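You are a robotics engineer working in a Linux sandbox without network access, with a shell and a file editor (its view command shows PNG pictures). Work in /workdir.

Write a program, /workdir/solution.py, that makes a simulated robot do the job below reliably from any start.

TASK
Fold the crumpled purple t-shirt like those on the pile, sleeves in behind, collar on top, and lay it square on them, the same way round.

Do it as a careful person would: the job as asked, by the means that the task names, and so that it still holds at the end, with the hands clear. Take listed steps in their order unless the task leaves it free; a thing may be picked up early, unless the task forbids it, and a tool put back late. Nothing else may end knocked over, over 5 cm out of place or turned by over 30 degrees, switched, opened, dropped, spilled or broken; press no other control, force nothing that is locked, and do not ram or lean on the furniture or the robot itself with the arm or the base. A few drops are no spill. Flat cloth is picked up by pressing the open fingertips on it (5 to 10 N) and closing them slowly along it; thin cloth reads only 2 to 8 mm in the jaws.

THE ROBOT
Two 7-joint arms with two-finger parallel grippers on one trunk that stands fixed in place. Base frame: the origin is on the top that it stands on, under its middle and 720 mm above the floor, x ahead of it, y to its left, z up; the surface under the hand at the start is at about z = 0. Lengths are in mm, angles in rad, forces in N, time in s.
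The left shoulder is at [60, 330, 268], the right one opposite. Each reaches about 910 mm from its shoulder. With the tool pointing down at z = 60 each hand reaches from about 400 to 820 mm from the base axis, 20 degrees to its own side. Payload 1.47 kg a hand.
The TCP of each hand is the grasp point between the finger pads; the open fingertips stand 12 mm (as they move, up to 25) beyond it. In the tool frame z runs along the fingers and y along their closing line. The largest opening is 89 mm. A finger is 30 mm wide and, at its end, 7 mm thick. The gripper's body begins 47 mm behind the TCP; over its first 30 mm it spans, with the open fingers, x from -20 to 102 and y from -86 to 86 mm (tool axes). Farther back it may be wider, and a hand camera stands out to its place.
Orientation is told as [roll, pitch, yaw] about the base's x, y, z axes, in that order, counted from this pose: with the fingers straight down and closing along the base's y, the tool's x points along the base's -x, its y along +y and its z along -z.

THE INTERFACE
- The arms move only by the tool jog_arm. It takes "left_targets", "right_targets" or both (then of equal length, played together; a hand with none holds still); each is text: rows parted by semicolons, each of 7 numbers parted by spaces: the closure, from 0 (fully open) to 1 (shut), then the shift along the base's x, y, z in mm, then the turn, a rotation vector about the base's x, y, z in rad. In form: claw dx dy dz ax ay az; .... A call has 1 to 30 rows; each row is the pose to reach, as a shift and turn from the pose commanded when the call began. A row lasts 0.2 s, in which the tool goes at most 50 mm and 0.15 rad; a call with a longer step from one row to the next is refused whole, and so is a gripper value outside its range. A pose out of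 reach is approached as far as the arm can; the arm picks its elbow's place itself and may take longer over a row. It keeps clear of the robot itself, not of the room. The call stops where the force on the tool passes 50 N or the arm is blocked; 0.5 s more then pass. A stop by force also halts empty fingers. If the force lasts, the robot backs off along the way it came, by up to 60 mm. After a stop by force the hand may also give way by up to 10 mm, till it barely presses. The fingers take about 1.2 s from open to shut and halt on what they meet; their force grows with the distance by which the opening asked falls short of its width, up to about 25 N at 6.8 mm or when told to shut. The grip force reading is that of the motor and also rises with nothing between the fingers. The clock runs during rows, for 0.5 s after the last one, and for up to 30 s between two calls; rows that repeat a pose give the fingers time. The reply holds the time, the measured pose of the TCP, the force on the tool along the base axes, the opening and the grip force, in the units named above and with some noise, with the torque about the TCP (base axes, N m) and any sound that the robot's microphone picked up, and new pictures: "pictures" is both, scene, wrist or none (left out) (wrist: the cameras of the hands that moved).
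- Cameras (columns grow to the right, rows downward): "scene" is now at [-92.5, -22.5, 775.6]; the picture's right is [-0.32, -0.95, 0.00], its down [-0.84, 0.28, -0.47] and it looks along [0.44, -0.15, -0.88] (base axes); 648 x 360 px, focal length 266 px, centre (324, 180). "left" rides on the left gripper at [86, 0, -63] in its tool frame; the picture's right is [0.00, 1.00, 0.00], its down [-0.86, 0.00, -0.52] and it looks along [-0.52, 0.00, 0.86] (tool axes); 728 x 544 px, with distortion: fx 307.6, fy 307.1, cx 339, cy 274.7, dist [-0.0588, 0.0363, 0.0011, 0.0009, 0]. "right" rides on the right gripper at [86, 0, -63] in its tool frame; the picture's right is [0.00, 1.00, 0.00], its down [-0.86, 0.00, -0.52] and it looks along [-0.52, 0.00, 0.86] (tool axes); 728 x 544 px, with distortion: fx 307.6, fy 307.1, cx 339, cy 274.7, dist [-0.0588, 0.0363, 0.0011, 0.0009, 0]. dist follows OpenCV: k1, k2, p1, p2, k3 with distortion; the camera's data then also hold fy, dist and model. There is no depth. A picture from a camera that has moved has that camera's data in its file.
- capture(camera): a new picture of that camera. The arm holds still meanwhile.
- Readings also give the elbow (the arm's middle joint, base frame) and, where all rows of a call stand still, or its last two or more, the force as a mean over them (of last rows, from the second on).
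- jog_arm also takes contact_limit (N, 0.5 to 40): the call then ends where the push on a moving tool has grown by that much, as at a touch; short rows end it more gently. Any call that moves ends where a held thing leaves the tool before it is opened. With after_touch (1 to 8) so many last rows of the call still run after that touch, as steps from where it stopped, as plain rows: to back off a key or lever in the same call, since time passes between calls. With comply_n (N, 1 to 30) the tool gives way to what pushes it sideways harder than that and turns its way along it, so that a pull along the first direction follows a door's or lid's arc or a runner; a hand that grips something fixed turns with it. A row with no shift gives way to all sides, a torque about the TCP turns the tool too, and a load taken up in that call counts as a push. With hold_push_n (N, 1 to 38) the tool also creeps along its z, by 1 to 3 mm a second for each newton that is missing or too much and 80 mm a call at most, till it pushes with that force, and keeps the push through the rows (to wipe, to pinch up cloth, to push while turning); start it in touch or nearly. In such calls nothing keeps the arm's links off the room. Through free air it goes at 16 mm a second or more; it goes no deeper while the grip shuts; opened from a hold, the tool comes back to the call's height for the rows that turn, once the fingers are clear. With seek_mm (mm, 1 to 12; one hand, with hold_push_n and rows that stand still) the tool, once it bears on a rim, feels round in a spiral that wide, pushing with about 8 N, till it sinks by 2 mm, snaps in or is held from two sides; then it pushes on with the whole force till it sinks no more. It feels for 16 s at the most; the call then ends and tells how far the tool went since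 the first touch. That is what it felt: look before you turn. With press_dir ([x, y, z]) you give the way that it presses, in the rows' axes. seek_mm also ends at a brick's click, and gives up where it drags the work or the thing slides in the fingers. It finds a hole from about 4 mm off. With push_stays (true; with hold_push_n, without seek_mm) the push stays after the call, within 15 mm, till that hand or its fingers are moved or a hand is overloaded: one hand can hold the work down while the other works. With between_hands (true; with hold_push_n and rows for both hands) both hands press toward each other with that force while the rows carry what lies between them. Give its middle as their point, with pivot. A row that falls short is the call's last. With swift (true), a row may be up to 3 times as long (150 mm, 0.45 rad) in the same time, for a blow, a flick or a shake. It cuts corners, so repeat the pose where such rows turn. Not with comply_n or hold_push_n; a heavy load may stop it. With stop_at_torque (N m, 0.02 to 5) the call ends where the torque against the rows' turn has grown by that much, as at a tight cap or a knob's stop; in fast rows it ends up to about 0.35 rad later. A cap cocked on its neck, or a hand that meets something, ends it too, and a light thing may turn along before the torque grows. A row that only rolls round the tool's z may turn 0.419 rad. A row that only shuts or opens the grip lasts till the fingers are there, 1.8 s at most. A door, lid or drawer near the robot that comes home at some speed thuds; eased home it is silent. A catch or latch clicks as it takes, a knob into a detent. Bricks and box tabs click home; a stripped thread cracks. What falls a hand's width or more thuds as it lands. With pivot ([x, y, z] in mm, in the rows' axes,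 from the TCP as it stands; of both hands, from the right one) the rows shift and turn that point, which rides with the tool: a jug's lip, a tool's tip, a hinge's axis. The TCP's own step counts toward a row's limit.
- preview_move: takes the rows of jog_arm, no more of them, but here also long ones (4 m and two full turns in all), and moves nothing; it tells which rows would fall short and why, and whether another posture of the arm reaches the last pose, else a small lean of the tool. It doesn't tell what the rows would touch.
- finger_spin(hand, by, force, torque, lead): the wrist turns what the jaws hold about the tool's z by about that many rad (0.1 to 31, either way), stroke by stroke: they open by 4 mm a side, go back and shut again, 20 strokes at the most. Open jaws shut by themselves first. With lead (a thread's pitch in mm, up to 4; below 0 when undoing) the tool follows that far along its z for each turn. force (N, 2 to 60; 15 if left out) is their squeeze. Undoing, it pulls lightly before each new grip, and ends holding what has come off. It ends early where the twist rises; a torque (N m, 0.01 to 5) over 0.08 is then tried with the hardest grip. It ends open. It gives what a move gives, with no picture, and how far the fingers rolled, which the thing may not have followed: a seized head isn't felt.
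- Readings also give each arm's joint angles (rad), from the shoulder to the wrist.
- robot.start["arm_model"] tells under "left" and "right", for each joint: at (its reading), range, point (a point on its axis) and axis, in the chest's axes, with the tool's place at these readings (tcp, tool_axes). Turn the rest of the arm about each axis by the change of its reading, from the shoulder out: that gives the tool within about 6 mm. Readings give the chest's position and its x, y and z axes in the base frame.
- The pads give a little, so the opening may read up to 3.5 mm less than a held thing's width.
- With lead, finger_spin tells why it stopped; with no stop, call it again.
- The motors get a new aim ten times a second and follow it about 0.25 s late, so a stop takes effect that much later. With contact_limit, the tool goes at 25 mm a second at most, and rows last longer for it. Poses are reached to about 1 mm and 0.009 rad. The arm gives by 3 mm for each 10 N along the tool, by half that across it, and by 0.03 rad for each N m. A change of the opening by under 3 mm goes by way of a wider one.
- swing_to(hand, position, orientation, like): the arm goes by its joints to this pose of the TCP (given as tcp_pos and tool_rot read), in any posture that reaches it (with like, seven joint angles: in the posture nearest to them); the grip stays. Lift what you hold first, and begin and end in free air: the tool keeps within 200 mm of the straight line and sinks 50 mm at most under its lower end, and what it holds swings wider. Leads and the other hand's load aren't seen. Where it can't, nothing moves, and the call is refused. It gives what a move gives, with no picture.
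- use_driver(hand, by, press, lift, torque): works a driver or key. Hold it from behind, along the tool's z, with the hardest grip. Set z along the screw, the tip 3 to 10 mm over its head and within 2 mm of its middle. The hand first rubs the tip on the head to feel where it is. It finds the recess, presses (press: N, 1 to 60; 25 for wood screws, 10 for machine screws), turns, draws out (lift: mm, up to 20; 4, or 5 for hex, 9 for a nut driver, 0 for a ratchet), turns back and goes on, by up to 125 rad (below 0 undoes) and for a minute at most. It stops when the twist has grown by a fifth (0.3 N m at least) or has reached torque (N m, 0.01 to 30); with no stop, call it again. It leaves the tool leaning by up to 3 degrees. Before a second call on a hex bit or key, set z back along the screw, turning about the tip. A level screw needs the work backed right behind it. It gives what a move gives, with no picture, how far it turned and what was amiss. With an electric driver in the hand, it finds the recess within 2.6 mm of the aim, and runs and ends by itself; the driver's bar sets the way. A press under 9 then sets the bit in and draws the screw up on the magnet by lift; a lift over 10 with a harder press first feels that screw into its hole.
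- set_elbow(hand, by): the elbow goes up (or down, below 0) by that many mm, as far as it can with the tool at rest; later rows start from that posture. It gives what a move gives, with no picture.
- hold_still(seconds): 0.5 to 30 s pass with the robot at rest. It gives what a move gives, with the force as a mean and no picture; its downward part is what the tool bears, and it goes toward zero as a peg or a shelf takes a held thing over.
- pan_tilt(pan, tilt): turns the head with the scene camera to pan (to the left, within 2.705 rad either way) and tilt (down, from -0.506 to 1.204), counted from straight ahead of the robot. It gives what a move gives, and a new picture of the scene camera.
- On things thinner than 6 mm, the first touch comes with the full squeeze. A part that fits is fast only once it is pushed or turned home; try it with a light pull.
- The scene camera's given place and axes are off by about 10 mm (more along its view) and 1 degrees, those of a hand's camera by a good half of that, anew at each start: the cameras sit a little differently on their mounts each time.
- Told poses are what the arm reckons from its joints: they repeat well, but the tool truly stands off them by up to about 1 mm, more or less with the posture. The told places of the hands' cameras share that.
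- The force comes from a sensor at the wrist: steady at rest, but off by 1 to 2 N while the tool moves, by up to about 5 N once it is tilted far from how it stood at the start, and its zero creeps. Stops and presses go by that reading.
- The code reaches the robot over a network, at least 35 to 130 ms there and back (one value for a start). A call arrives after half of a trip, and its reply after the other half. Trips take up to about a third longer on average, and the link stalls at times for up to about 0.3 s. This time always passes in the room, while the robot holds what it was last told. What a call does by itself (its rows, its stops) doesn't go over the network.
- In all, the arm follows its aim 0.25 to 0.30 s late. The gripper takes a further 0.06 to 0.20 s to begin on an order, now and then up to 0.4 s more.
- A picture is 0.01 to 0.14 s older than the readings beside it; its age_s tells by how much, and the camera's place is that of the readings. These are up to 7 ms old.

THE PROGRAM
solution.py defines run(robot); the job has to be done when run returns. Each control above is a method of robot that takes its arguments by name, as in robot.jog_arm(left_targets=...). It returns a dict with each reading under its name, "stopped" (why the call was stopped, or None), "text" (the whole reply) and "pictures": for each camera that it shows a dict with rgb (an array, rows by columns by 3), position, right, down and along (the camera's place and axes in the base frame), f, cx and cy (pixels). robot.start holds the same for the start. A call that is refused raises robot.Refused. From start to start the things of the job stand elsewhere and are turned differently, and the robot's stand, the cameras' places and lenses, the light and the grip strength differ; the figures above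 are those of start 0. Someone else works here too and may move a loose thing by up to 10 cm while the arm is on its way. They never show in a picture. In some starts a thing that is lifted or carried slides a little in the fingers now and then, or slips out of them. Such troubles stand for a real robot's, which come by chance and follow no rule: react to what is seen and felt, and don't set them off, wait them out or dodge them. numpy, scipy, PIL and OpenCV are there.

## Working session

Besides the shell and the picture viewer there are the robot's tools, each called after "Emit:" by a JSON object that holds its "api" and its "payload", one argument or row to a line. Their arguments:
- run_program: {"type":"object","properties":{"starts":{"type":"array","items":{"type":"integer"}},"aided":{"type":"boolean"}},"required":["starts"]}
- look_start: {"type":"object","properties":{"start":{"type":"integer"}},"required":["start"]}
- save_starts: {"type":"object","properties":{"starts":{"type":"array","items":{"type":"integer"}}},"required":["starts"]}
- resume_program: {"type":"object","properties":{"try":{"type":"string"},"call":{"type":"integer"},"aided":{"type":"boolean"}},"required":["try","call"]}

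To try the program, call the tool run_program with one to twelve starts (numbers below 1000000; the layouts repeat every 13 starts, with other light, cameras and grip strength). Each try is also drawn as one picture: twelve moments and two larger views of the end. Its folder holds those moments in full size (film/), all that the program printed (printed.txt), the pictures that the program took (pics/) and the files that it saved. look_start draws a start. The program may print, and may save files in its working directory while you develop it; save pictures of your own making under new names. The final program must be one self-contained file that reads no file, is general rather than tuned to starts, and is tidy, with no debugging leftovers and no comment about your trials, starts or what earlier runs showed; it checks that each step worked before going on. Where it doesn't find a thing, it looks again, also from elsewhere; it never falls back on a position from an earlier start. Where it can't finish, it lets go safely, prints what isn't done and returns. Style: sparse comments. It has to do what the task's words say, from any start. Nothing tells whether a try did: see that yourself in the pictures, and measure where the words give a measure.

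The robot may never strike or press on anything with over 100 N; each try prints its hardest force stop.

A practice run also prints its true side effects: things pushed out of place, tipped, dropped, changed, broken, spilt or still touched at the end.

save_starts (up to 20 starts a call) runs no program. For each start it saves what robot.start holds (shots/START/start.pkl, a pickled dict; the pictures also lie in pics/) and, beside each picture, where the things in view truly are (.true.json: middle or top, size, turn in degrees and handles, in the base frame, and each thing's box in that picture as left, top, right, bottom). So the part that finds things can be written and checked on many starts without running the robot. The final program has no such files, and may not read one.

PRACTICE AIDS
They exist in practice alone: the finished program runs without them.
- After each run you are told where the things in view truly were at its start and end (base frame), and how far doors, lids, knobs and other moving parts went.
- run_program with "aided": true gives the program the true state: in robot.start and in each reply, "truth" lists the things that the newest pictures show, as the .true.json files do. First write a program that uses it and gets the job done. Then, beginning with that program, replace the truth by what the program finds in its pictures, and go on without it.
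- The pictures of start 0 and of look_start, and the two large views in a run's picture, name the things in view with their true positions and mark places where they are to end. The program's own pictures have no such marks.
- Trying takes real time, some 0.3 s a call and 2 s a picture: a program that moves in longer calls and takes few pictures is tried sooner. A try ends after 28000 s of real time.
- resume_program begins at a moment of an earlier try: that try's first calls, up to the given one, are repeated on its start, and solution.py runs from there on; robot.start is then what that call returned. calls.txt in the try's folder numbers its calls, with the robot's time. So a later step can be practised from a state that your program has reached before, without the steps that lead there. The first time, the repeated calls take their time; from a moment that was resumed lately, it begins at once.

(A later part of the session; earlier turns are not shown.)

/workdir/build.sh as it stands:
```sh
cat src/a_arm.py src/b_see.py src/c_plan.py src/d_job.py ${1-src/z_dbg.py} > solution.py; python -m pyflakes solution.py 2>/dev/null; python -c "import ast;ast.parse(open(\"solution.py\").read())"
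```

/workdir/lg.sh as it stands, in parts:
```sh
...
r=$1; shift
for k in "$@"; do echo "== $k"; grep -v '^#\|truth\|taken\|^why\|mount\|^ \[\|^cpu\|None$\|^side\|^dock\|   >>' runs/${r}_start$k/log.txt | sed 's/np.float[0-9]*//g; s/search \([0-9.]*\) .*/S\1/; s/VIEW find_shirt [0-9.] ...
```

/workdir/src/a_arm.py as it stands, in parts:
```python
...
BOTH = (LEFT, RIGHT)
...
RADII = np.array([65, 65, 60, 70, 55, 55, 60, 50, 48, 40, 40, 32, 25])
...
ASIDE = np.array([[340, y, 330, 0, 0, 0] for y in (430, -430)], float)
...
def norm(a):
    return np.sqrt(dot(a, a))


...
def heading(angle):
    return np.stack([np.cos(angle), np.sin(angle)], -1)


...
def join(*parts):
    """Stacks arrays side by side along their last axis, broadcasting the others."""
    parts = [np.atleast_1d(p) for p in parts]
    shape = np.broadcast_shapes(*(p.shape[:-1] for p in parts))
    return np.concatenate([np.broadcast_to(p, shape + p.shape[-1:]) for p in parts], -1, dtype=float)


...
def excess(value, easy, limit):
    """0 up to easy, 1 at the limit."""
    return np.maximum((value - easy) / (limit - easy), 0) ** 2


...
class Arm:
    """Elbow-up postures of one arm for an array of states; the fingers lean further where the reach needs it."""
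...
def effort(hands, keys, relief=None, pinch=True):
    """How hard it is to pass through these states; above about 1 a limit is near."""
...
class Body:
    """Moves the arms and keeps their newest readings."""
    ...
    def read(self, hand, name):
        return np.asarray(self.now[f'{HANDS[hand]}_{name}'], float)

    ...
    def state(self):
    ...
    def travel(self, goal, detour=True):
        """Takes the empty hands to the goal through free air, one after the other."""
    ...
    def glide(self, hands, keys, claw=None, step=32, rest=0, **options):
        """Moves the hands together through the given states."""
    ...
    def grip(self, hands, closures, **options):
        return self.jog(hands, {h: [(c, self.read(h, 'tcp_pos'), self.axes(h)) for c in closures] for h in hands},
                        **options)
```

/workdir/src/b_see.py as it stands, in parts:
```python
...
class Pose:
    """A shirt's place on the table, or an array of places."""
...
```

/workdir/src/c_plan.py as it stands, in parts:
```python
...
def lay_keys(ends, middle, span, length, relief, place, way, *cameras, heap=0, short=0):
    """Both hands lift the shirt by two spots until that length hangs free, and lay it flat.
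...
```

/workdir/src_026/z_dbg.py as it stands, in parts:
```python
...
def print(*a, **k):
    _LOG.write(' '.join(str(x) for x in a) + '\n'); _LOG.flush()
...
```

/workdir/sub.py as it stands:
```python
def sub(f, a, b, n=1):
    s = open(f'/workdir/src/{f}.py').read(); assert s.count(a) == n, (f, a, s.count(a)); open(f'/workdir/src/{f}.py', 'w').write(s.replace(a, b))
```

```bash
cd /workdir && cat ex/e5*.py | head -120; cat wall.sh; cat spans.py; cat pinches.py; ls runs | tail -40
```

```text
def snap(self, label):
    self.body.call('capture', camera='scene')
    print('SNAP', label)
def extra(self, keys_for, span, widest):
    at = self.body.state()[:, :2].mean(0)
    self.body.call('pan_tilt', pan=float(bearing(at - [-92, 0])), tilt=0.9); print(f'SNAP two {span:.0f}')
    s = self.body.state(); self.body.shake(BOTH, perp(unit(s[0, :2] - s[1, :2])))
    self.body.glide(BOTH, keys_for(span)[3:4], rest=2); snap(self, 'two wag')
    if self.rng.random() < 0.5:
        while span < widest - 5 and self.pull() < 3.5:
            span = min(span + 15, widest)
            self.body.glide(BOTH, keys_for(span)[3:4], rest=2)
        snap(self, f'pull {span:.0f}')
    return keys_for(span)
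Job.extra = extra
def work(self):
    self.survey(); self.rng = np.random.default_rng(int(_os.getcwd().split('start')[1]))
    while self.body.now['time'] < 620:
        try:
            view = self.find_shirt()
            if view is None: break
            find_shoulders(view), find_hem(view)
            self.setbacks = min(self.setbacks, 2)
            self.make_room(view) or self.spread(view) or self.trail(view)
        except Failed as trouble:
            print(trouble); self.recover()
    view = self.find_shirt()
    if view: find_shoulders(view), find_hem(view)
Job.work = work
sh build.sh; (python world.py a.png ${1-0 1 2 3 4 5} > /tmp/o1 2>&1 &  python world.py b.png ${2-7 8 9 10 11 12} > /tmp/o2 2>&1; wait); cat /tmp/o1 /tmp/o2 | sed 's/\[[^]]*\] -\?[0-9]* \[[^]]*\]//g; s/search/S/g; s/ground/g/g; s/np.float[0-9]*//g; s/side \[[^]]*\]//g; s/DID \([a-z_]*\) [0-9. ]*/\1 /g; s/Traceback.*line/TB/'
python -c "
import cv2,numpy as np
cv2.imwrite('v/c.png',np.vstack([cv2.imread('v/a.png'),cv2.imread('v/b.png')]))"
import glob,re,sys,numpy as np
for d in sorted(glob.glob('runs/0*_start*')):
    if d[5:8] not in sys.argv[1:]: continue
    L=open(d+'/log.txt').read().split('\n'); out=[]; js=[]; t=None
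    for l in L:
        if l.startswith('   truth {'): t=eval(l[9:])
        if l.startswith('VIEW'): js=[]; t0=t
        if 'jog_arm' in l: js.append(np.array([eval(a) for a in re.findall(r'[LR] (\[.*?\]) g',l)]))
        if l.startswith('DID'):
            k=l.split()[1]
            if k=='spread':
                C=np.array(t0['own_corners']+[t0['neck']])[:,:2]; D=np.linalg.norm(js[1][:,None,:2]-C,axis=2)
                out.append('sp(%s %d>%d)'%(''.join('HHSSN'[x.argmin()] if x.min()<60 else 'hhssn'[x.argmin()] for x in D),np.linalg.norm(js[1][0]-js[1][1]),np.linalg.norm(js[-3][0]-js[-3][1])))
            elif k=='trail':
                C=np.array(t0['own_corners']+[t0['neck']])[:,:2]; j=js[1]; x=np.linalg.norm(j[j[:,2].argmin(),:2]-C,axis=1)
                out.append('tr(%s)'%('HHSSN'[x.argmin()] if x.min()<60 else 'hhssn'[x.argmin()]))
            else: out.append(k.upper()[:6])
    print(d[5:],' '.join(out))
import sys,re,glob
from tools import *
# pinches.py out run starts kinds [R res]: view before each step of these kinds with the pinch spots, and the view after it
out,run=sys.argv[1],sys.argv[2]; ims=[]; kinds=sys.argv[4].split(','); R=int(sys.argv[5]) if len(sys.argv)>5 else 330; res=float(sys.argv[6]) if len(sys.argv)>6 else 1.4
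exec(''.join(open(f'src/{n}.py').read() for n in ('a_arm','b_see')))
def rect(pic,c):
    u=np.arange(R,-R,-res); X,Y=np.meshgrid(c[0]+u,c[1]+u,indexing='ij')
    im=cv2.remap(pic['rgb'],project(pic,np.dstack([X,Y,X*0+6]).astype(np.float32)),None,cv2.INTER_CUBIC)[:,:,::-1]
    return np.clip(im*1.3,0,255).astype(np.uint8)
for k in sys.argv[3].split(','):
    r=run
    if ':' in k: r,k=k.split(':')
    d=f'runs/{r}_start{k}'; T=open(d+'/log.txt').read(); m=re.search(r'mount_errors \[\[(.*?)\]\n \[(.*?)\]\]',T)
    err=np.array([[float(x) for x in g.split()] for g in m.groups()])/[57,57,57,1,1,1]
    pics=sorted(glob.glob(d+'/pics/*.png')); nums=[int(p.split('/')[-1][:3]) for p in pics if 'scene' not in p]; caps=[x for x in nums if nums.count(x)==1]
    cs=None; pend=None; got=[]
    LL=T.split('\n')
    for il,l in enumerate(LL):
        if '>> taken' in l and not any(x.startswith(('SNAP two wag','SNAP pull')) for x in LL[il+1:il+5]): got.append(caps.pop(0))
        m=re.search(r"own_corners': (\[\[.*?\]\]).*neck': (\[.*?\])",l)
        if m: cs=np.array(eval(m.group(1))+[eval(m.group(2))])
        if 'jog_arm' in l: js.append([(np.array(eval(a)),float(g)) for a,g in re.findall(r'[LR] (\[.*?\]) g(\S+)',l)]) if 'js' in globals() else 0
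        if l.startswith('VIEW'):
            n=got[-int(l.split()[-1])]; f=[p for p in pics if int(p.split('/')[-1][:3])==n][-1]; pic=remounted(load(f),err[int('right' in f)])
            c=cs[:4,:2].mean(0) if cs is not None else np.array([330,0.]); im=rect(pic,c); js=[]
            px=lambda p,c=c:(int((c[1]+R-p[1])/res),int((c[0]+R-p[0])/res))
            if cs is not None:
                for p,t in zip(cs,'HHSSN'): cv2.putText(im,t,(px(p)[0]-4,px(p)[1]+4),0,0.45,(255,255,255),1)
            cv2.putText(im,f's{k} {n}',(3,14),0,0.5,(0,255,255),1)
            if pend is not None:
                a=im.copy()
                for p,g in pend: cv2.circle(a,px(p),5,(255,255,0),1)
                if len(sys.argv)<=7: ims.append(a)
                pend=None
        if l.startswith('DID') and l.split()[1] in kinds:
            j=[i for i,x in enumerate(js) if any(g<12 and p[2]<45 and g>0.3 for p,g in x)]
            j=[i for i in j if all(g<12 for p,g in js[i])] or j
            for p,g in js[j[0]]:
                cv2.circle(im,px(p),4,(0,0,255),-1); cv2.putText(im,str(g),px(p+[8,-8,0]),0,0.5,(0,255,255),1)
            cv2.putText(im,l.split()[1],(3,32),0,0.5,(0,255,255),1); ims.append(im); pend=js[-2]
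cv2.imwrite(out,grid(ims,int(1900*res/R/2))); print(len(ims))
023_start34
024_start34
025_start34
026_start101
026_start114
026_start168
026_start28
026_start35
026_start52
026_start57
026_start73
026_start81
026_start86
026_start88
026_start94
027_start94
028_start104
028_start105
028_start106
028_start107
028_start109
028_start112
028_start113
028_start120
028_start127
028_start133
028_start140
028_start153
029_start104
029_start105
029_start106
029_start107
029_start112
029_start120
029_start127
029_start133
029_start140
029_start146
029_start153
029_start166
```

```bash
cd /workdir && python spans.py 026 029; python pinches.py v/a.png 029 120,133 spread 380 1.9 | tail -1
```

```text
026_start101 MAKE_R tr(S) sp(HS 498>545) FLATTE FOLD_H FOLD_S
026_start114 MAKE_R tr(S) sp(HS 527>544) FLATTE FOLD_H FOLD_S tr(s) tr(H) tr(S) sp(HS 469>477) tr(n) tr(H) sp(Hn 477>486) tr(S) tr(s) sp(SS 433>461) tr(h) tr(S) sp(HS 460>486) tr(S) tr(H) FLATTE
026_start168 tr(S) sp(HS 511>538) FLATTE FLATTE FOLD_H FOLD_S
026_start28 tr(S) sp(SH 483>509) FLATTE FOLD_H FOLD_S
026_start35 tr(S) sp(SS 493>516) FOLD_H FOLD_S
026_start52 tr(S) sp(SS 475>506) FLATTE FOLD_H sp(SS 373>384) sp(SS 358>372)
026_start57 tr(S) sp(HS 512>537) FLATTE FOLD_H FOLD_S
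026_start73 tr(S) sp(HS 505>545) FLATTE FOLD_H FOLD_S
026_start81 MAKE_R tr(S) sp(SS 467>476) FLATTE FOLD_H FOLD_S
026_start86 tr(S) sp(HS 480>509) FLATTE FOLD_H FOLD_S
026_start88 tr(S) sp(HS 466>477) FLATTE FOLD_H tr(N) sp(Nh 416>426) tr(S) tr(S) sp(SH 476>502) tr(S) tr(H) sp(SH 500>508) tr(H) tr(N) sp(HN 443>453) tr(S) tr(h) sp(SH 415>463) tr(h) tr(n) sp(NH 454>502) tr(h) tr(N)
026_start94 MAKE_R tr(S) sp(SH 469>498) tr(s) sp(sH 494>521) tr(S) tr(s) sp(hS 424>473) tr(N) tr(H) FLATTE tr(S) sp(SS 412>461) tr(S) sp(SH 503>531) tr(N) tr(H) sp(NH 479>507) tr(H) tr(s) sp(Hs 482>512) tr(H) tr(s) sp(Hs 486>513)
029_start104 tr(S) sp(SS 483>526) tr(h) sp(hS 479>524) tr(S) sp(SS 469>513) tr(h) sp(hN 456>515) tr(S) sp(SS 498>526) tr(h) sp(hs 472>519) tr(S)
029_start105 tr(S) sp(SS 491>540) tr(H) sp(SH 525>546) tr(S) sp(SH 474>544) tr(S) sp(SS 461>490) tr(h) sp(HS 442>518) tr(S) sp(SS 507>546) sp(SH 514>541)
029_start106 tr(S) sp(SS 499>535) sp(SS 484>524) tr(N) tr(S) sp(hs 456>485) tr(s) sp(Nh 472>521) tr(S) sp(SH 504>545) sp(SS 429>468) sp(HS 516>542)
029_start107 MAKE_R tr(S) sp(SS 482>489) tr(H) sp(Hs 462>491) tr(S) sp(SH 522>545) tr(S) sp(HS 484>512) tr(S) sp(SS 446>494) tr(h) sp(hN 443>469) tr(S)
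029_start112 tr(S) sp(HS 492>541) tr(S) sp(HS 532>543) tr(S) sp(HS 487>517) tr(s) sp(SH 461>510) tr(H) sp(SH 508>542) tr(S) sp(HS 507>544)
029_start120 MAKE_R tr(S) sp(SS 464>524) tr(h) sp(hN 446>502) tr(S) sp(HS 491>518) tr(s) sp(SH 482>539)
029_start127 MAKE_R tr(S) sp(SS 484>512) tr(h) sp(hs 467>494) tr(s) sp(HN 480>507) tr(h) sp(HN 472>500) tr(H) sp(HS 483>510) tr(S) sp(HN 459>521)
029_start133 MAKE_R tr(S) sp(SS 492>517) tr(H) sp(HN 503>545) tr(H) sp(HS 498>540) tr(S) sp(SH 469>498) tr(s) sp(HS 492>517) tr(S) sp(SH 490>531) tr(S)
029_start140 MAKE_R tr(S) sp(SS 489>517) tr(h) sp(hn 471>513) tr(s) sp(HN 472>513) tr(S) sp(HS 472>527) tr(h) tr(S) sp(SH 476>504) tr(h)
029_start146 MAKE_R tr(S) sp(HS 481>521) sp(SS 411>455) tr(h) tr(S) sp(HS 490>530) tr(S) tr(S) sp(HS 502>527) tr(H) sp(SH 483>522) tr(s) sp(sH 483>522)
029_start153 MAKE_R tr(S) sp(SS 491>532) tr(H) sp(HS 504>510) tr(h) sp(SH 478>540) tr(S) sp(SH 509>545) tr(h) sp(NH 462>504) tr(S) sp(SH 480>538)
029_start166 MAKE_R tr(S) sp(HS 524>545) sp(SS 471>502) tr(h) sp(hN 446>468) tr(S) sp(HS 525>546) tr(S) sp(SH 521>545) tr(s) sp(SH 477>539) tr(H)
19
```

View /workdir/v/a.png

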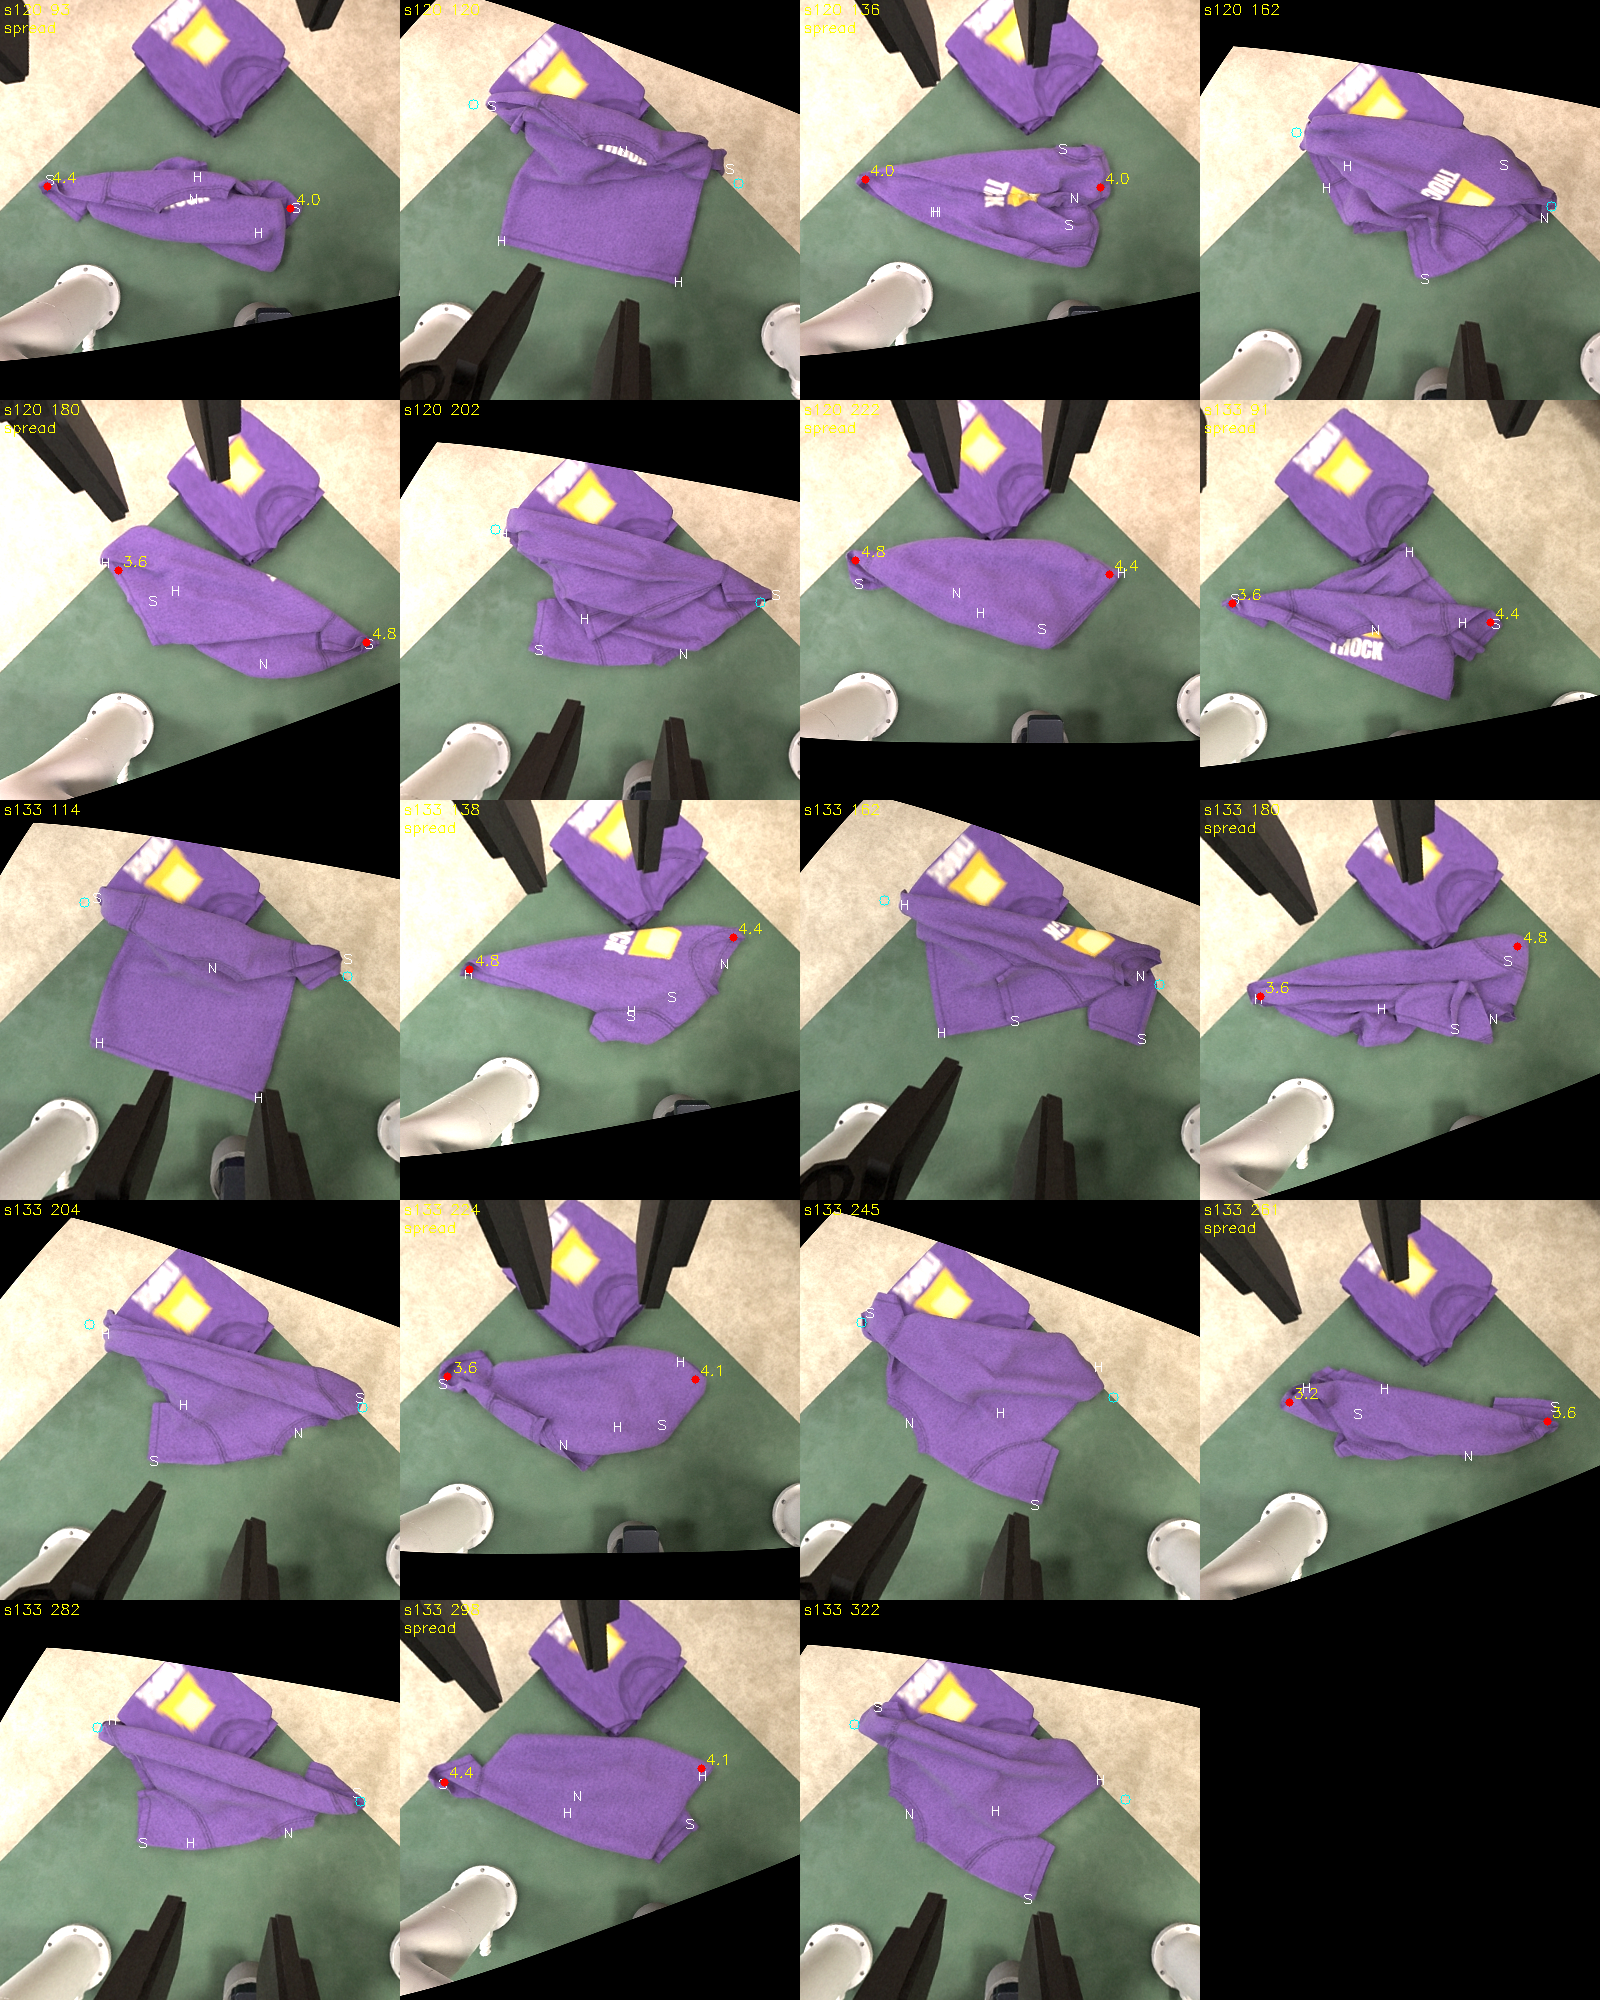

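```bash
cd /workdir && python pinches.py v/a.png 029 146,166 spread 380 1.9 | tail -1; for s in 146 166 106 120 133 127 140 153 107; do echo $s $(grep -E "^(find_shoulders|find_hem|DID)" runs/029_start$s/log.txt | sed 's/find_shoulders None//; s/find_hem None//; s/find_shoulders.*/SH/; s/find_hem.*/HEM/; s/DID \([a-z_]*\).*/\1/' | tr '\n' ' '); done
```

```text
24
146 make_room trail spread SH spread trail trail spread trail trail spread SH trail spread trail spread
166 make_room trail spread SH spread trail spread trail spread SH trail spread SH trail spread trail
106 trail spread HEM spread HEM trail trail spread trail spread trail spread SH spread SH HEM spread SH
120 make_room trail spread HEM trail spread trail spread trail spread
133 make_room trail spread HEM trail spread trail spread trail spread SH trail spread trail spread SH trail
127 make_room trail spread HEM trail spread HEM trail spread trail spread trail spread trail spread
140 make_room trail spread HEM trail spread HEM trail spread trail spread trail trail spread trail
153 make_room trail spread trail spread trail spread trail spread trail spread trail spread
107 make_room trail spread trail spread trail spread SH trail spread SH trail spread HEM trail spread trail
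```

View /workdir/v/a.png

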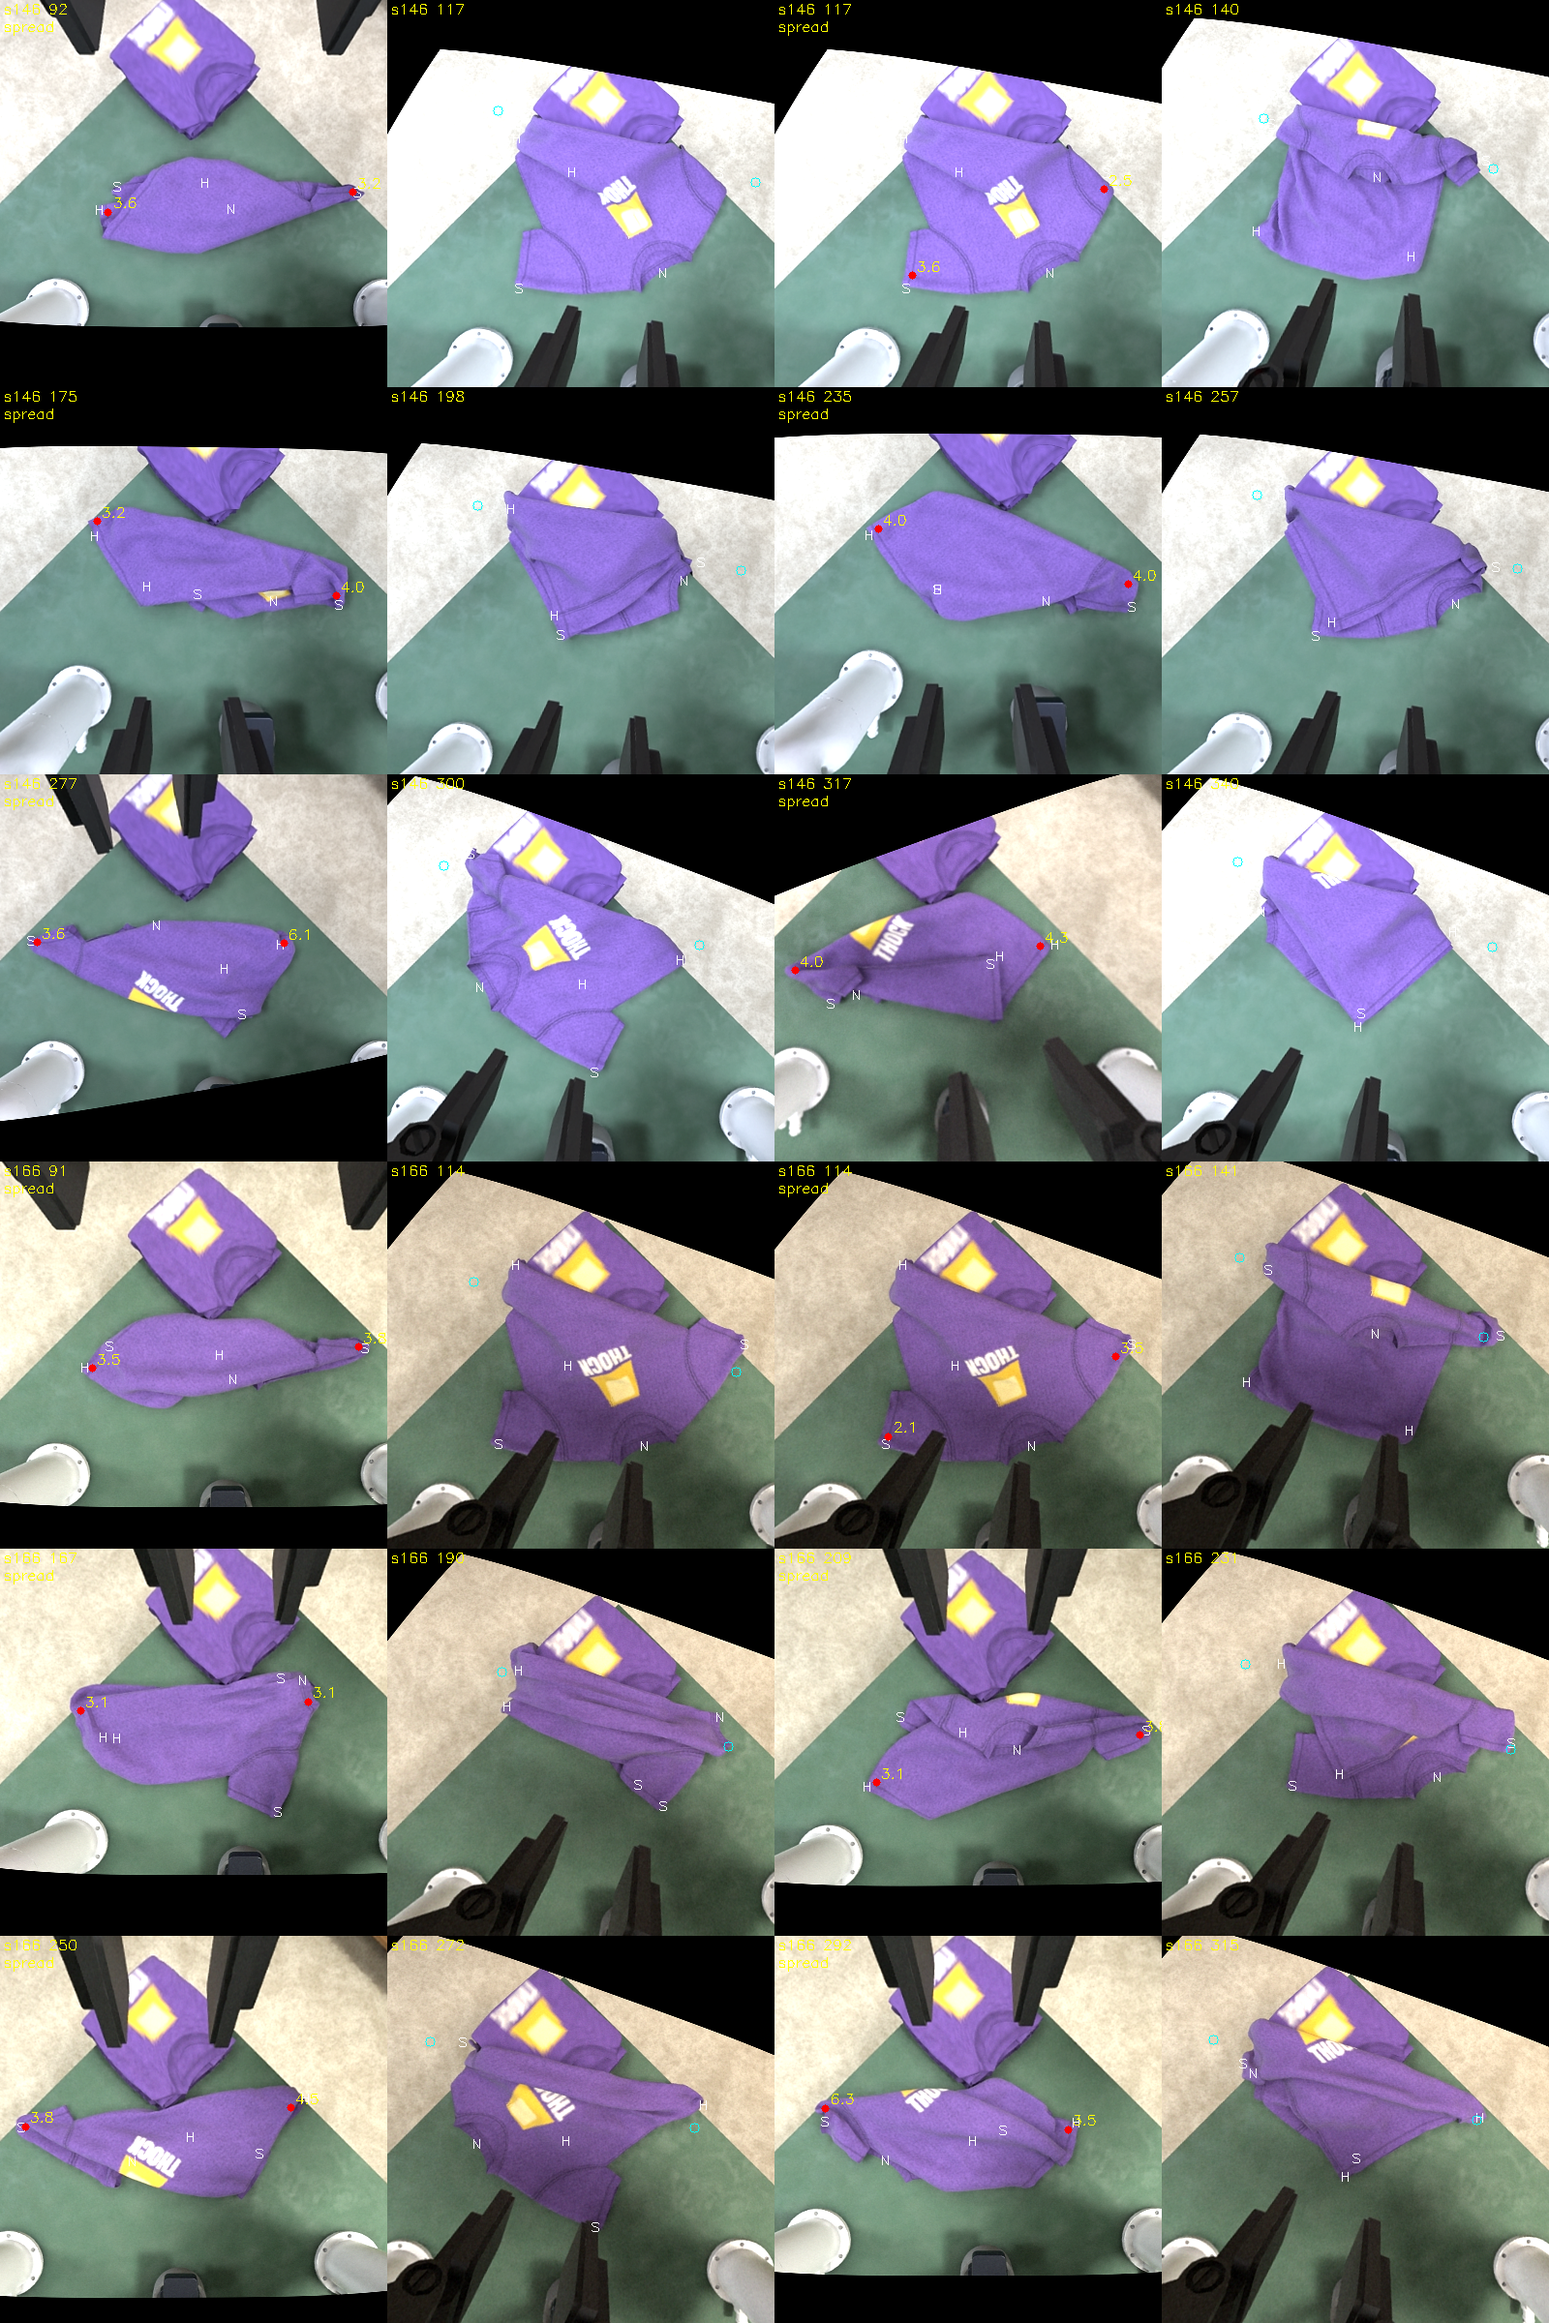

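```bash
cd /workdir && cp -r src src_029 && python - <<'E'
from sub import sub
sub('a_arm','''        pole = (norm(self.balls[..., 3:, :2]) - RADII[3:]).min(-1) - 55
''','''        pole = (norm(self.balls[..., 3:, :2]) - RADII[3:]).min(-1) - 55
        base = np.hypot(norm((tip - shoulder)[..., :2]), 1.5 * np.maximum(tip[..., 2] - 240, 0))
''')
sub('a_arm','''excess(norm(self.extra_lean), 0, 2.0) + excess(norm((tip - shoulder)[..., :2]), 200, 155)
                       + excess(self.joints[..., 0], 1.2, 1.55))''','''excess(norm(self.extra_lean), 0, 2.0) + excess(base, 200, 155)
                       + excess(self.joints[..., 0], 1.2, 1.55))''')
E
cat > /tmp/t.py <<'E'
exec(''.join(open(f'src/{n}.py').read() for n in ('a_arm','b_see','c_plan')))
np.set_printoptions(precision=2,suppress=True,linewidth=200)
for span in (460,530):
 for x0 in (110,130,150,170,190,210,240):
  for ang in (0,-0.15):
    place=Pose(np.array([x0,0.])+365*heading(ang),ang)
    r=[]
    for c in itertools.product((np.pi/2,-np.pi/2,0,np.pi),repeat=2):
        keys=lay_keys(np.array([[300,240.],[300,-240]]),np.array([300.,0]),span,350,lambda p:0*p[...,0],place,1,*c)
        r.append((float(effort(BOTH,keys[3:],pinch=False)),c))
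    e,c=min(r); keys=lay_keys(np.array([[300,240.],[300,-240]]),np.array([300.,0]),span,350,lambda p:0*p[...,0],place,1,*c)
    print(span,x0,ang,np.array([x[0] for x in r])[[0,1,4,5]],round(e,2),np.round(c,1),Arm(0,keys[4][0]).joints,Arm(0,keys[4][0]).extra_lean)
E
python /tmp/t.py; cat ex.sh; cat ex/common.py | head -30
```

```text
460 110 0 [2.35 1.21 1.21 0.97] 0.97 [-1.6 -1.6] [ 1.11 -0.79  0.    2.16 -0.    2.18  1.11] [-0.18  0.37]
460 110 -0.15 [2.5  1.56 1.39 1.29] 1.29 [-1.6 -1.6] [ 0.88 -0.79  0.    2.16 -0.    2.1   0.73] [-0.21  0.25]
460 130 0 [2.41 1.22 1.22 0.39] 0.39 [-1.6 -1.6] [ 0.96 -0.79  0.    2.16 -0.    2.14  0.96] [-0.21  0.3 ]
460 130 -0.15 [2.52 1.53 1.07 0.84] 0.84 [-1.6 -1.6] [ 0.78 -0.79  0.    2.15  0.    2.06  0.63] [-0.2  0.2]
460 150 0 [2.48 1.25 1.25 0.06] 0.06 [-1.6 -1.6] [ 0.84 -0.79  0.    2.16  0.    2.1   0.84] [-0.21  0.24]
460 150 -0.15 [2.6  1.58 1.05 0.46] 0.46 [-1.6 -1.6] [ 0.69 -0.79  0.    2.16  0.    2.    0.54] [-0.17  0.14]
460 170 0 [2.57 1.29 1.29 0.04] 0.04 [-1.6 -1.6] [ 0.74 -0.79  0.    2.15 -0.    2.05  0.74] [-0.2   0.18]
460 170 -0.15 [2.68 1.64 1.05 0.17] 0.17 [-1.6 -1.6] [ 0.62 -0.8   0.    2.16  0.    1.94  0.47] [-0.13  0.1 ]
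460 190 0 [2.67 1.33 1.33 0.03] 0.03 [-1.6 -1.6] [ 0.66 -0.79  0.    2.16 -0.    1.99  0.66] [-0.17  0.13]
460 190 -0.15 [2.78 1.71 1.07 0.03] 0.03 [-1.6 -1.6] [ 0.56 -0.8   0.    2.17  0.    1.87  0.41] [-0.09  0.05]
460 210 0 [2.76 1.38 1.38 0.01] 0.01 [-1.6 -1.6] [ 0.59 -0.8   0.    2.17 -0.    1.93  0.59] [-0.13  0.08]
460 210 -0.15 [2.87 1.79 1.08 0.02] 0.02 [-1.6 -1.6] [ 0.51 -0.81  0.    2.19  0.    1.8   0.36] [-0.03  0.02]
460 240 0 [2.91 1.46 1.46 0.  ] 0.0 [-1.6 -1.6] [ 0.51 -0.81  0.    2.19 -0.    1.82  0.51] [-0.05  0.03]
460 240 -0.15 [3.01 1.9  1.11 0.01] 0.01 [-1.6 -1.6] [ 0.45 -0.76  0.    2.17 -0.    1.73  0.3 ] [0. 0.]
530 110 0 [3.25 2.66 2.66 2.44] 2.44 [-1.6 -1.6] [ 0.92 -0.78  0.    2.18  0.    2.28  0.92] [-0.32  0.42]
530 110 -0.15 [3.72 3.57 2.92 2.77] 2.77 [-1.6 -1.6] [ 0.65 -0.79  0.    2.16  0.    2.17  0.5 ] [-0.32  0.25]
530 130 0 [3.26 1.68 1.68 1.33] 1.33 [-1.6 -1.6] [ 0.75 -0.79  0.    2.17 -0.    2.23  0.75] [-0.35  0.32]
530 130 -0.15 [3.45 2.98 2.09 1.94] 1.94 [-1.6 -1.6] [ 0.56 -0.79  0.    2.16 -0.    2.12  0.41] [-0.29  0.18]
530 150 0 [3.31 1.67 1.67 0.5 ] 0.5 [-1.6 -1.6] [ 0.63 -0.79  0.    2.16  0.    2.18  0.63] [-0.33  0.24]
530 150 -0.15 [3.5  2.55 1.49 1.29] 1.29 [-1.6 -1.6] [ 0.48 -0.79  0.    2.15 -0.    2.06  0.33] [-0.25  0.13]
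530 170 0 [3.39 1.7  1.7  0.07] 0.07 [-1.6 -1.6] [ 0.53 -0.79  0.    2.16  0.    2.12  0.53] [-0.3   0.18]
530 170 -0.15 [3.55 2.17 1.46 0.71] 0.71 [-1.6 -1.6] [ 0.43 -0.79  0.    2.16 -0.    1.99  0.28] [-0.19  0.09]
530 190 0 [3.49 1.75 1.75 0.05] 0.05 [-1.6 -1.6] [ 0.46 -0.79  0.    2.15 -0.    2.06  0.46] [-0.26  0.13]
530 190 -0.15 [3.62 2.2  1.44 0.28] 0.28 [-1.6 -1.6] [ 0.38 -0.8   0.    2.17 -0.    1.92  0.23] [-0.13  0.05]
530 210 0 [3.59 1.8  1.8  0.03] 0.03 [-1.6 -1.6] [ 0.41 -0.79  0.    2.16  0.    1.99  0.41] [-0.2   0.09]
530 210 -0.15 [3.69 2.26 1.44 0.04] 0.04 [-1.6 -1.6] [ 0.34 -0.81  0.    2.18 -0.    1.84  0.19] [-0.07  0.02]
530 240 0 [3.73 1.86 1.86 0.01] 0.01 [-1.6 -1.6] [ 0.35 -0.8   0.    2.17 -0.    1.88  0.35] [-0.1   0.04]
530 240 -0.15 [3.81 2.35 1.46 0.02] 0.02 [-1.6 -1.6] [ 0.3  -0.79  0.    2.19 -0.    1.74  0.15] [0. 0.]
cat src/a_arm.py src/b_see.py src/c_plan.py src/d_job.py src/z_dbg.py ex/common.py ex/$1.py > solution.py; python -c "import ast;ast.parse(open(\"solution.py\").read())"

def setup(robot, src):
    import re
    job = Job(robot)
    T = open(f'/workdir/runs/{src}/log.txt').read()
    m = re.search(r'mount_errors \[\[(.*?)\]\n \[(.*?)\]\]', T)
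    job.errors = np.array([[float(x) for x in g.split()] for g in m.groups()]) / [57, 57, 57, 1, 1, 1]
    t = [t for t in robot.start['truth'] if t['name'].startswith('folded') and t['centre'][2] > 20]
    t = (t[0]['centre'], t[0]['yaw']) if t else [(eval(a), float(b)) for a, b in re.findall(r'   truth pile (\[.*\]) (.*)', T) if eval(a)[2] > 20][0]
    job.pile = Pose(t[0][:2], np.radians(t[1] + 90))
    k = int(src.split('start')[1]) % 13
    job.table = hull_mask(np.load(f'/workdir/v/table{0 if k == 6 else k}.npy'))
    job.things = np.any([norm(GRID - at) < r for at, r in zip((*SHOULDERS[:, :2], 0), (64, 64, 52))], 0)
    print('mount_errors', job.errors * [57, 57, 57, 1, 1, 1])
    return job

def stereo(job, label):
    hand, state = viewpoint(box(job.pile, PILE_HALF), PILE_TOP, 300)
    job.body.travel(state)
    ns = []
    for d in ((0, 0), (-60, 50), (-60, -50)):
        s = state.copy(); s[hand, :2] += d
        if d != (0, 0): job.body.glide((hand,), [s], step=45)
        job.picture(hand)
    top = [t['top_z'] for t in SPY.truth if t['name'] == 'purple t-shirt']
    print('STEREO', label, top)

def old_view(job, src, name):
    import json
    f = f'/workdir/runs/{src}/pics/{name}'
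```

```bash
cd /workdir && cat > ex/e6.py <<'E'

def _run(robot):
    body = Body(robot); body.travel(ASIDE); body.grip(BOTH, [1])
    for span, x0, ang in ((530,170,0),(530,150,0),(530,130,0),(530,110,0),(460,110,0),(530,150,-0.15),(530,150,0.15),(545,130,0.3)):
        place = Pose(np.array([x0,0.])+365*heading(ang), ang)
        keys = lay_keys(np.array([[300,240.],[300,-240]]),np.array([300.,0]),span,350,lambda p:0*p[...,0],place,1,-np.pi/2,-np.pi/2)
        print('CASE', span, x0, ang, effort(BOTH, keys[3:], pinch=False))
        try:
            body.travel(keys[2])
            for k in (keys[3], keys[4], keys[5], (keys[5]+keys[6])/2):
                body.glide(BOTH, [k]); print('   err', (body.state()-k)[:, :3].round())
        except Failed as trouble: print('FAIL', trouble)
E
sh ex.sh e6
```

```text
(no output)
```

Emit:
{"api": "run_program", "payload": {
  "starts": [3],
  "aided": true
}}

```text
start 3: the program ran to its end; ended at 90 s after 52 calls; force stops 0; side effects: none; picture: runs/030_start3/film.png
truly, at the start (base frame, mm): purple t-shirt middle [162.0, -144.0, 24.0], its own corners (two of the hem, then the upper outer ends) [[209.0, -94.0, 1.0], [191.0, -112.0, 2.0], [108.0, -128.0, 1.0], [287.0, -185.0, 1.0]], the middle of its top edge [155.0, -211.0, 2.0], 21% lying open; folded purple t-shirt middle [427.0, 75.0, 31.0], turned 136.0 degrees; folded purple t-shirt middle [432.0, 75.0, 10.0], turned 134.0 degrees
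truly, at the end (base frame, mm): purple t-shirt middle [162.0, -144.0, 24.0], its own corners (two of the hem, then the upper outer ends) [[209.0, -94.0, 1.0], [191.0, -112.0, 2.0], [108.0, -128.0, 1.0], [287.0, -185.0, 1.0]], the middle of its top edge [155.0, -211.0, 2.0], 21% lying open; folded purple t-shirt middle [427.0, 75.0, 31.0], turned 136.0 degrees; folded purple t-shirt middle [432.0, 75.0, 10.0], turned 134.0 degrees
```

```bash
cd /workdir; grep -vE "^#" runs/030_start3/log.txt | tr -d '\n' | sed 's/CASE/\nCASE/g; s/  */ /g' | cut -c1-700; echo; grep "^#" runs/030_start3/log.txt | awk '{print $2,$5}' | tr '\n' ' '
```

```text
CASE 530 170 0 0.07036608542711109 err [[-0. 0. 1.] [-0. -0. -0.]] err [[-0. 0. -1.] [-0. 1. -1.]] err [[-0. -0. 0.] [ 1. -1. 0.]] err [[ 1. 0. 0.] [-1. 0. -0.]]
CASE 530 150 0 0.5023035805871832 err [[-0. -0. -0.] [-1. -0. -0.]] err [[-0. -0. -1.] [ 0. 0. -0.]] err [[0. 0. 0.] [1. 0. 1.]] err [[ 0. -0. 0.] [-1. -1. -1.]]
CASE 530 130 0 1.3318762017677466 err [[-0. 0. -0.] [-0. -1. -1.]] err [[ 0. -0. 0.] [ 0. 1. 0.]] err [[ 0. -1. -0.] [ 0. -0. 0.]] err [[-1. 0. 0.] [ 0. 0. 0.]]
CASE 530 110 0 2.4396371796184484 err [[ 0. 0. -1.] [ 0. -1. 1.]] err [[-1. 0. 0.] [-0. 0. -1.]] err [[ 1. -0. 0.] [ 1. -0. -0.]] err [[-1. -0. -0.] [-1. -0. 0.]]
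CASE 460 110 0 0.9657562202613649 err [[-0. -0. 0.] [-0. 0. -0.]] err [[-0. -0. -1.] [ 1. -1. -0.]] err [[-0. -0. -0.] [-0. 0. -0.]] err [[-0. 0. 1.] [-0. -1. 1.]]
CASE 530 150 -0.15 1.293054874567722 err [[-0. -0. 0.] [ 0. -1. 0.]] err [[ 0. 0. -0.] [ 0. -0. -1.]] err [[-0. 0. 1.] [-0. 0. 0.]] err [[-0. 1. -1.] [-0. 0. 0.]]
CASE 530 150 0.15 1.2930548745677206 err [[-1. -0. 0.] [-0. 0. 0.]] err [[-0. 0. -1.] [-0. 0. 0.]] err [[ 0. -1. -0.] [-0. -0. 0.]] err [[-1. 1. 0.] [ 0. -0. -0.]]
CASE 545 130 0.3 3.5331158138530423 err [[-1. 1. -0.] [-0. -0. 0.]] err [[ 0. 0. -0.] [-1. 0. -0.]] err [[ 0. -0. -1.] [ 0. 0. 0.]] err [[-0. 0. 0.] [ 1. -0. 1.]]cpu 0.998186809

swing_to t=2.1 swing_to t=4.1 swing_to t=8.1 jog_arm t=10.1 swing_to t=11.7 swing_to t=13.2 jog_arm t=14.9 jog_arm t=15.9 jog_arm t=17.1 jog_arm t=19.3 swing_to t=21.0 swing_to t=22.6 jog_arm t=24.6 jog_arm t=25.6 jog_arm t=26.7 jog_arm t=28.7 swing_to t=30.4 swing_to t=32.1 jog_arm t=34.1 jog_arm t=35.0 jog_arm t=36.3 jog_arm t=38.3 swing_to t=40.1 swing_to t=41.8 jog_arm t=44.0 jog_arm t=45.0 jog_arm t=46.3 jog_arm t=48.2 swing_to t=50.0 swing_to t=51.9 jog_arm t=54.2 jog_arm t=55.1 jog_arm t=56.3 jog_arm t=58.3 swing_to t=60.0 swing_to t=61.8 jog_arm t=64.0 jog_arm t=65.0 jog_arm t=66.1 jog_arm t=68.2 swing_to t=69.9 swing_to t=71.8 jog_arm t=73.9 jog_arm t=75.0 jog_arm t=76.2 jog_arm t=78.2 swing_to t=80.0 swing_to t=81.7 jog_arm t=84.8 jog_arm t=85.8 jog_arm t=87.7 jog_arm t=89.7 
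```

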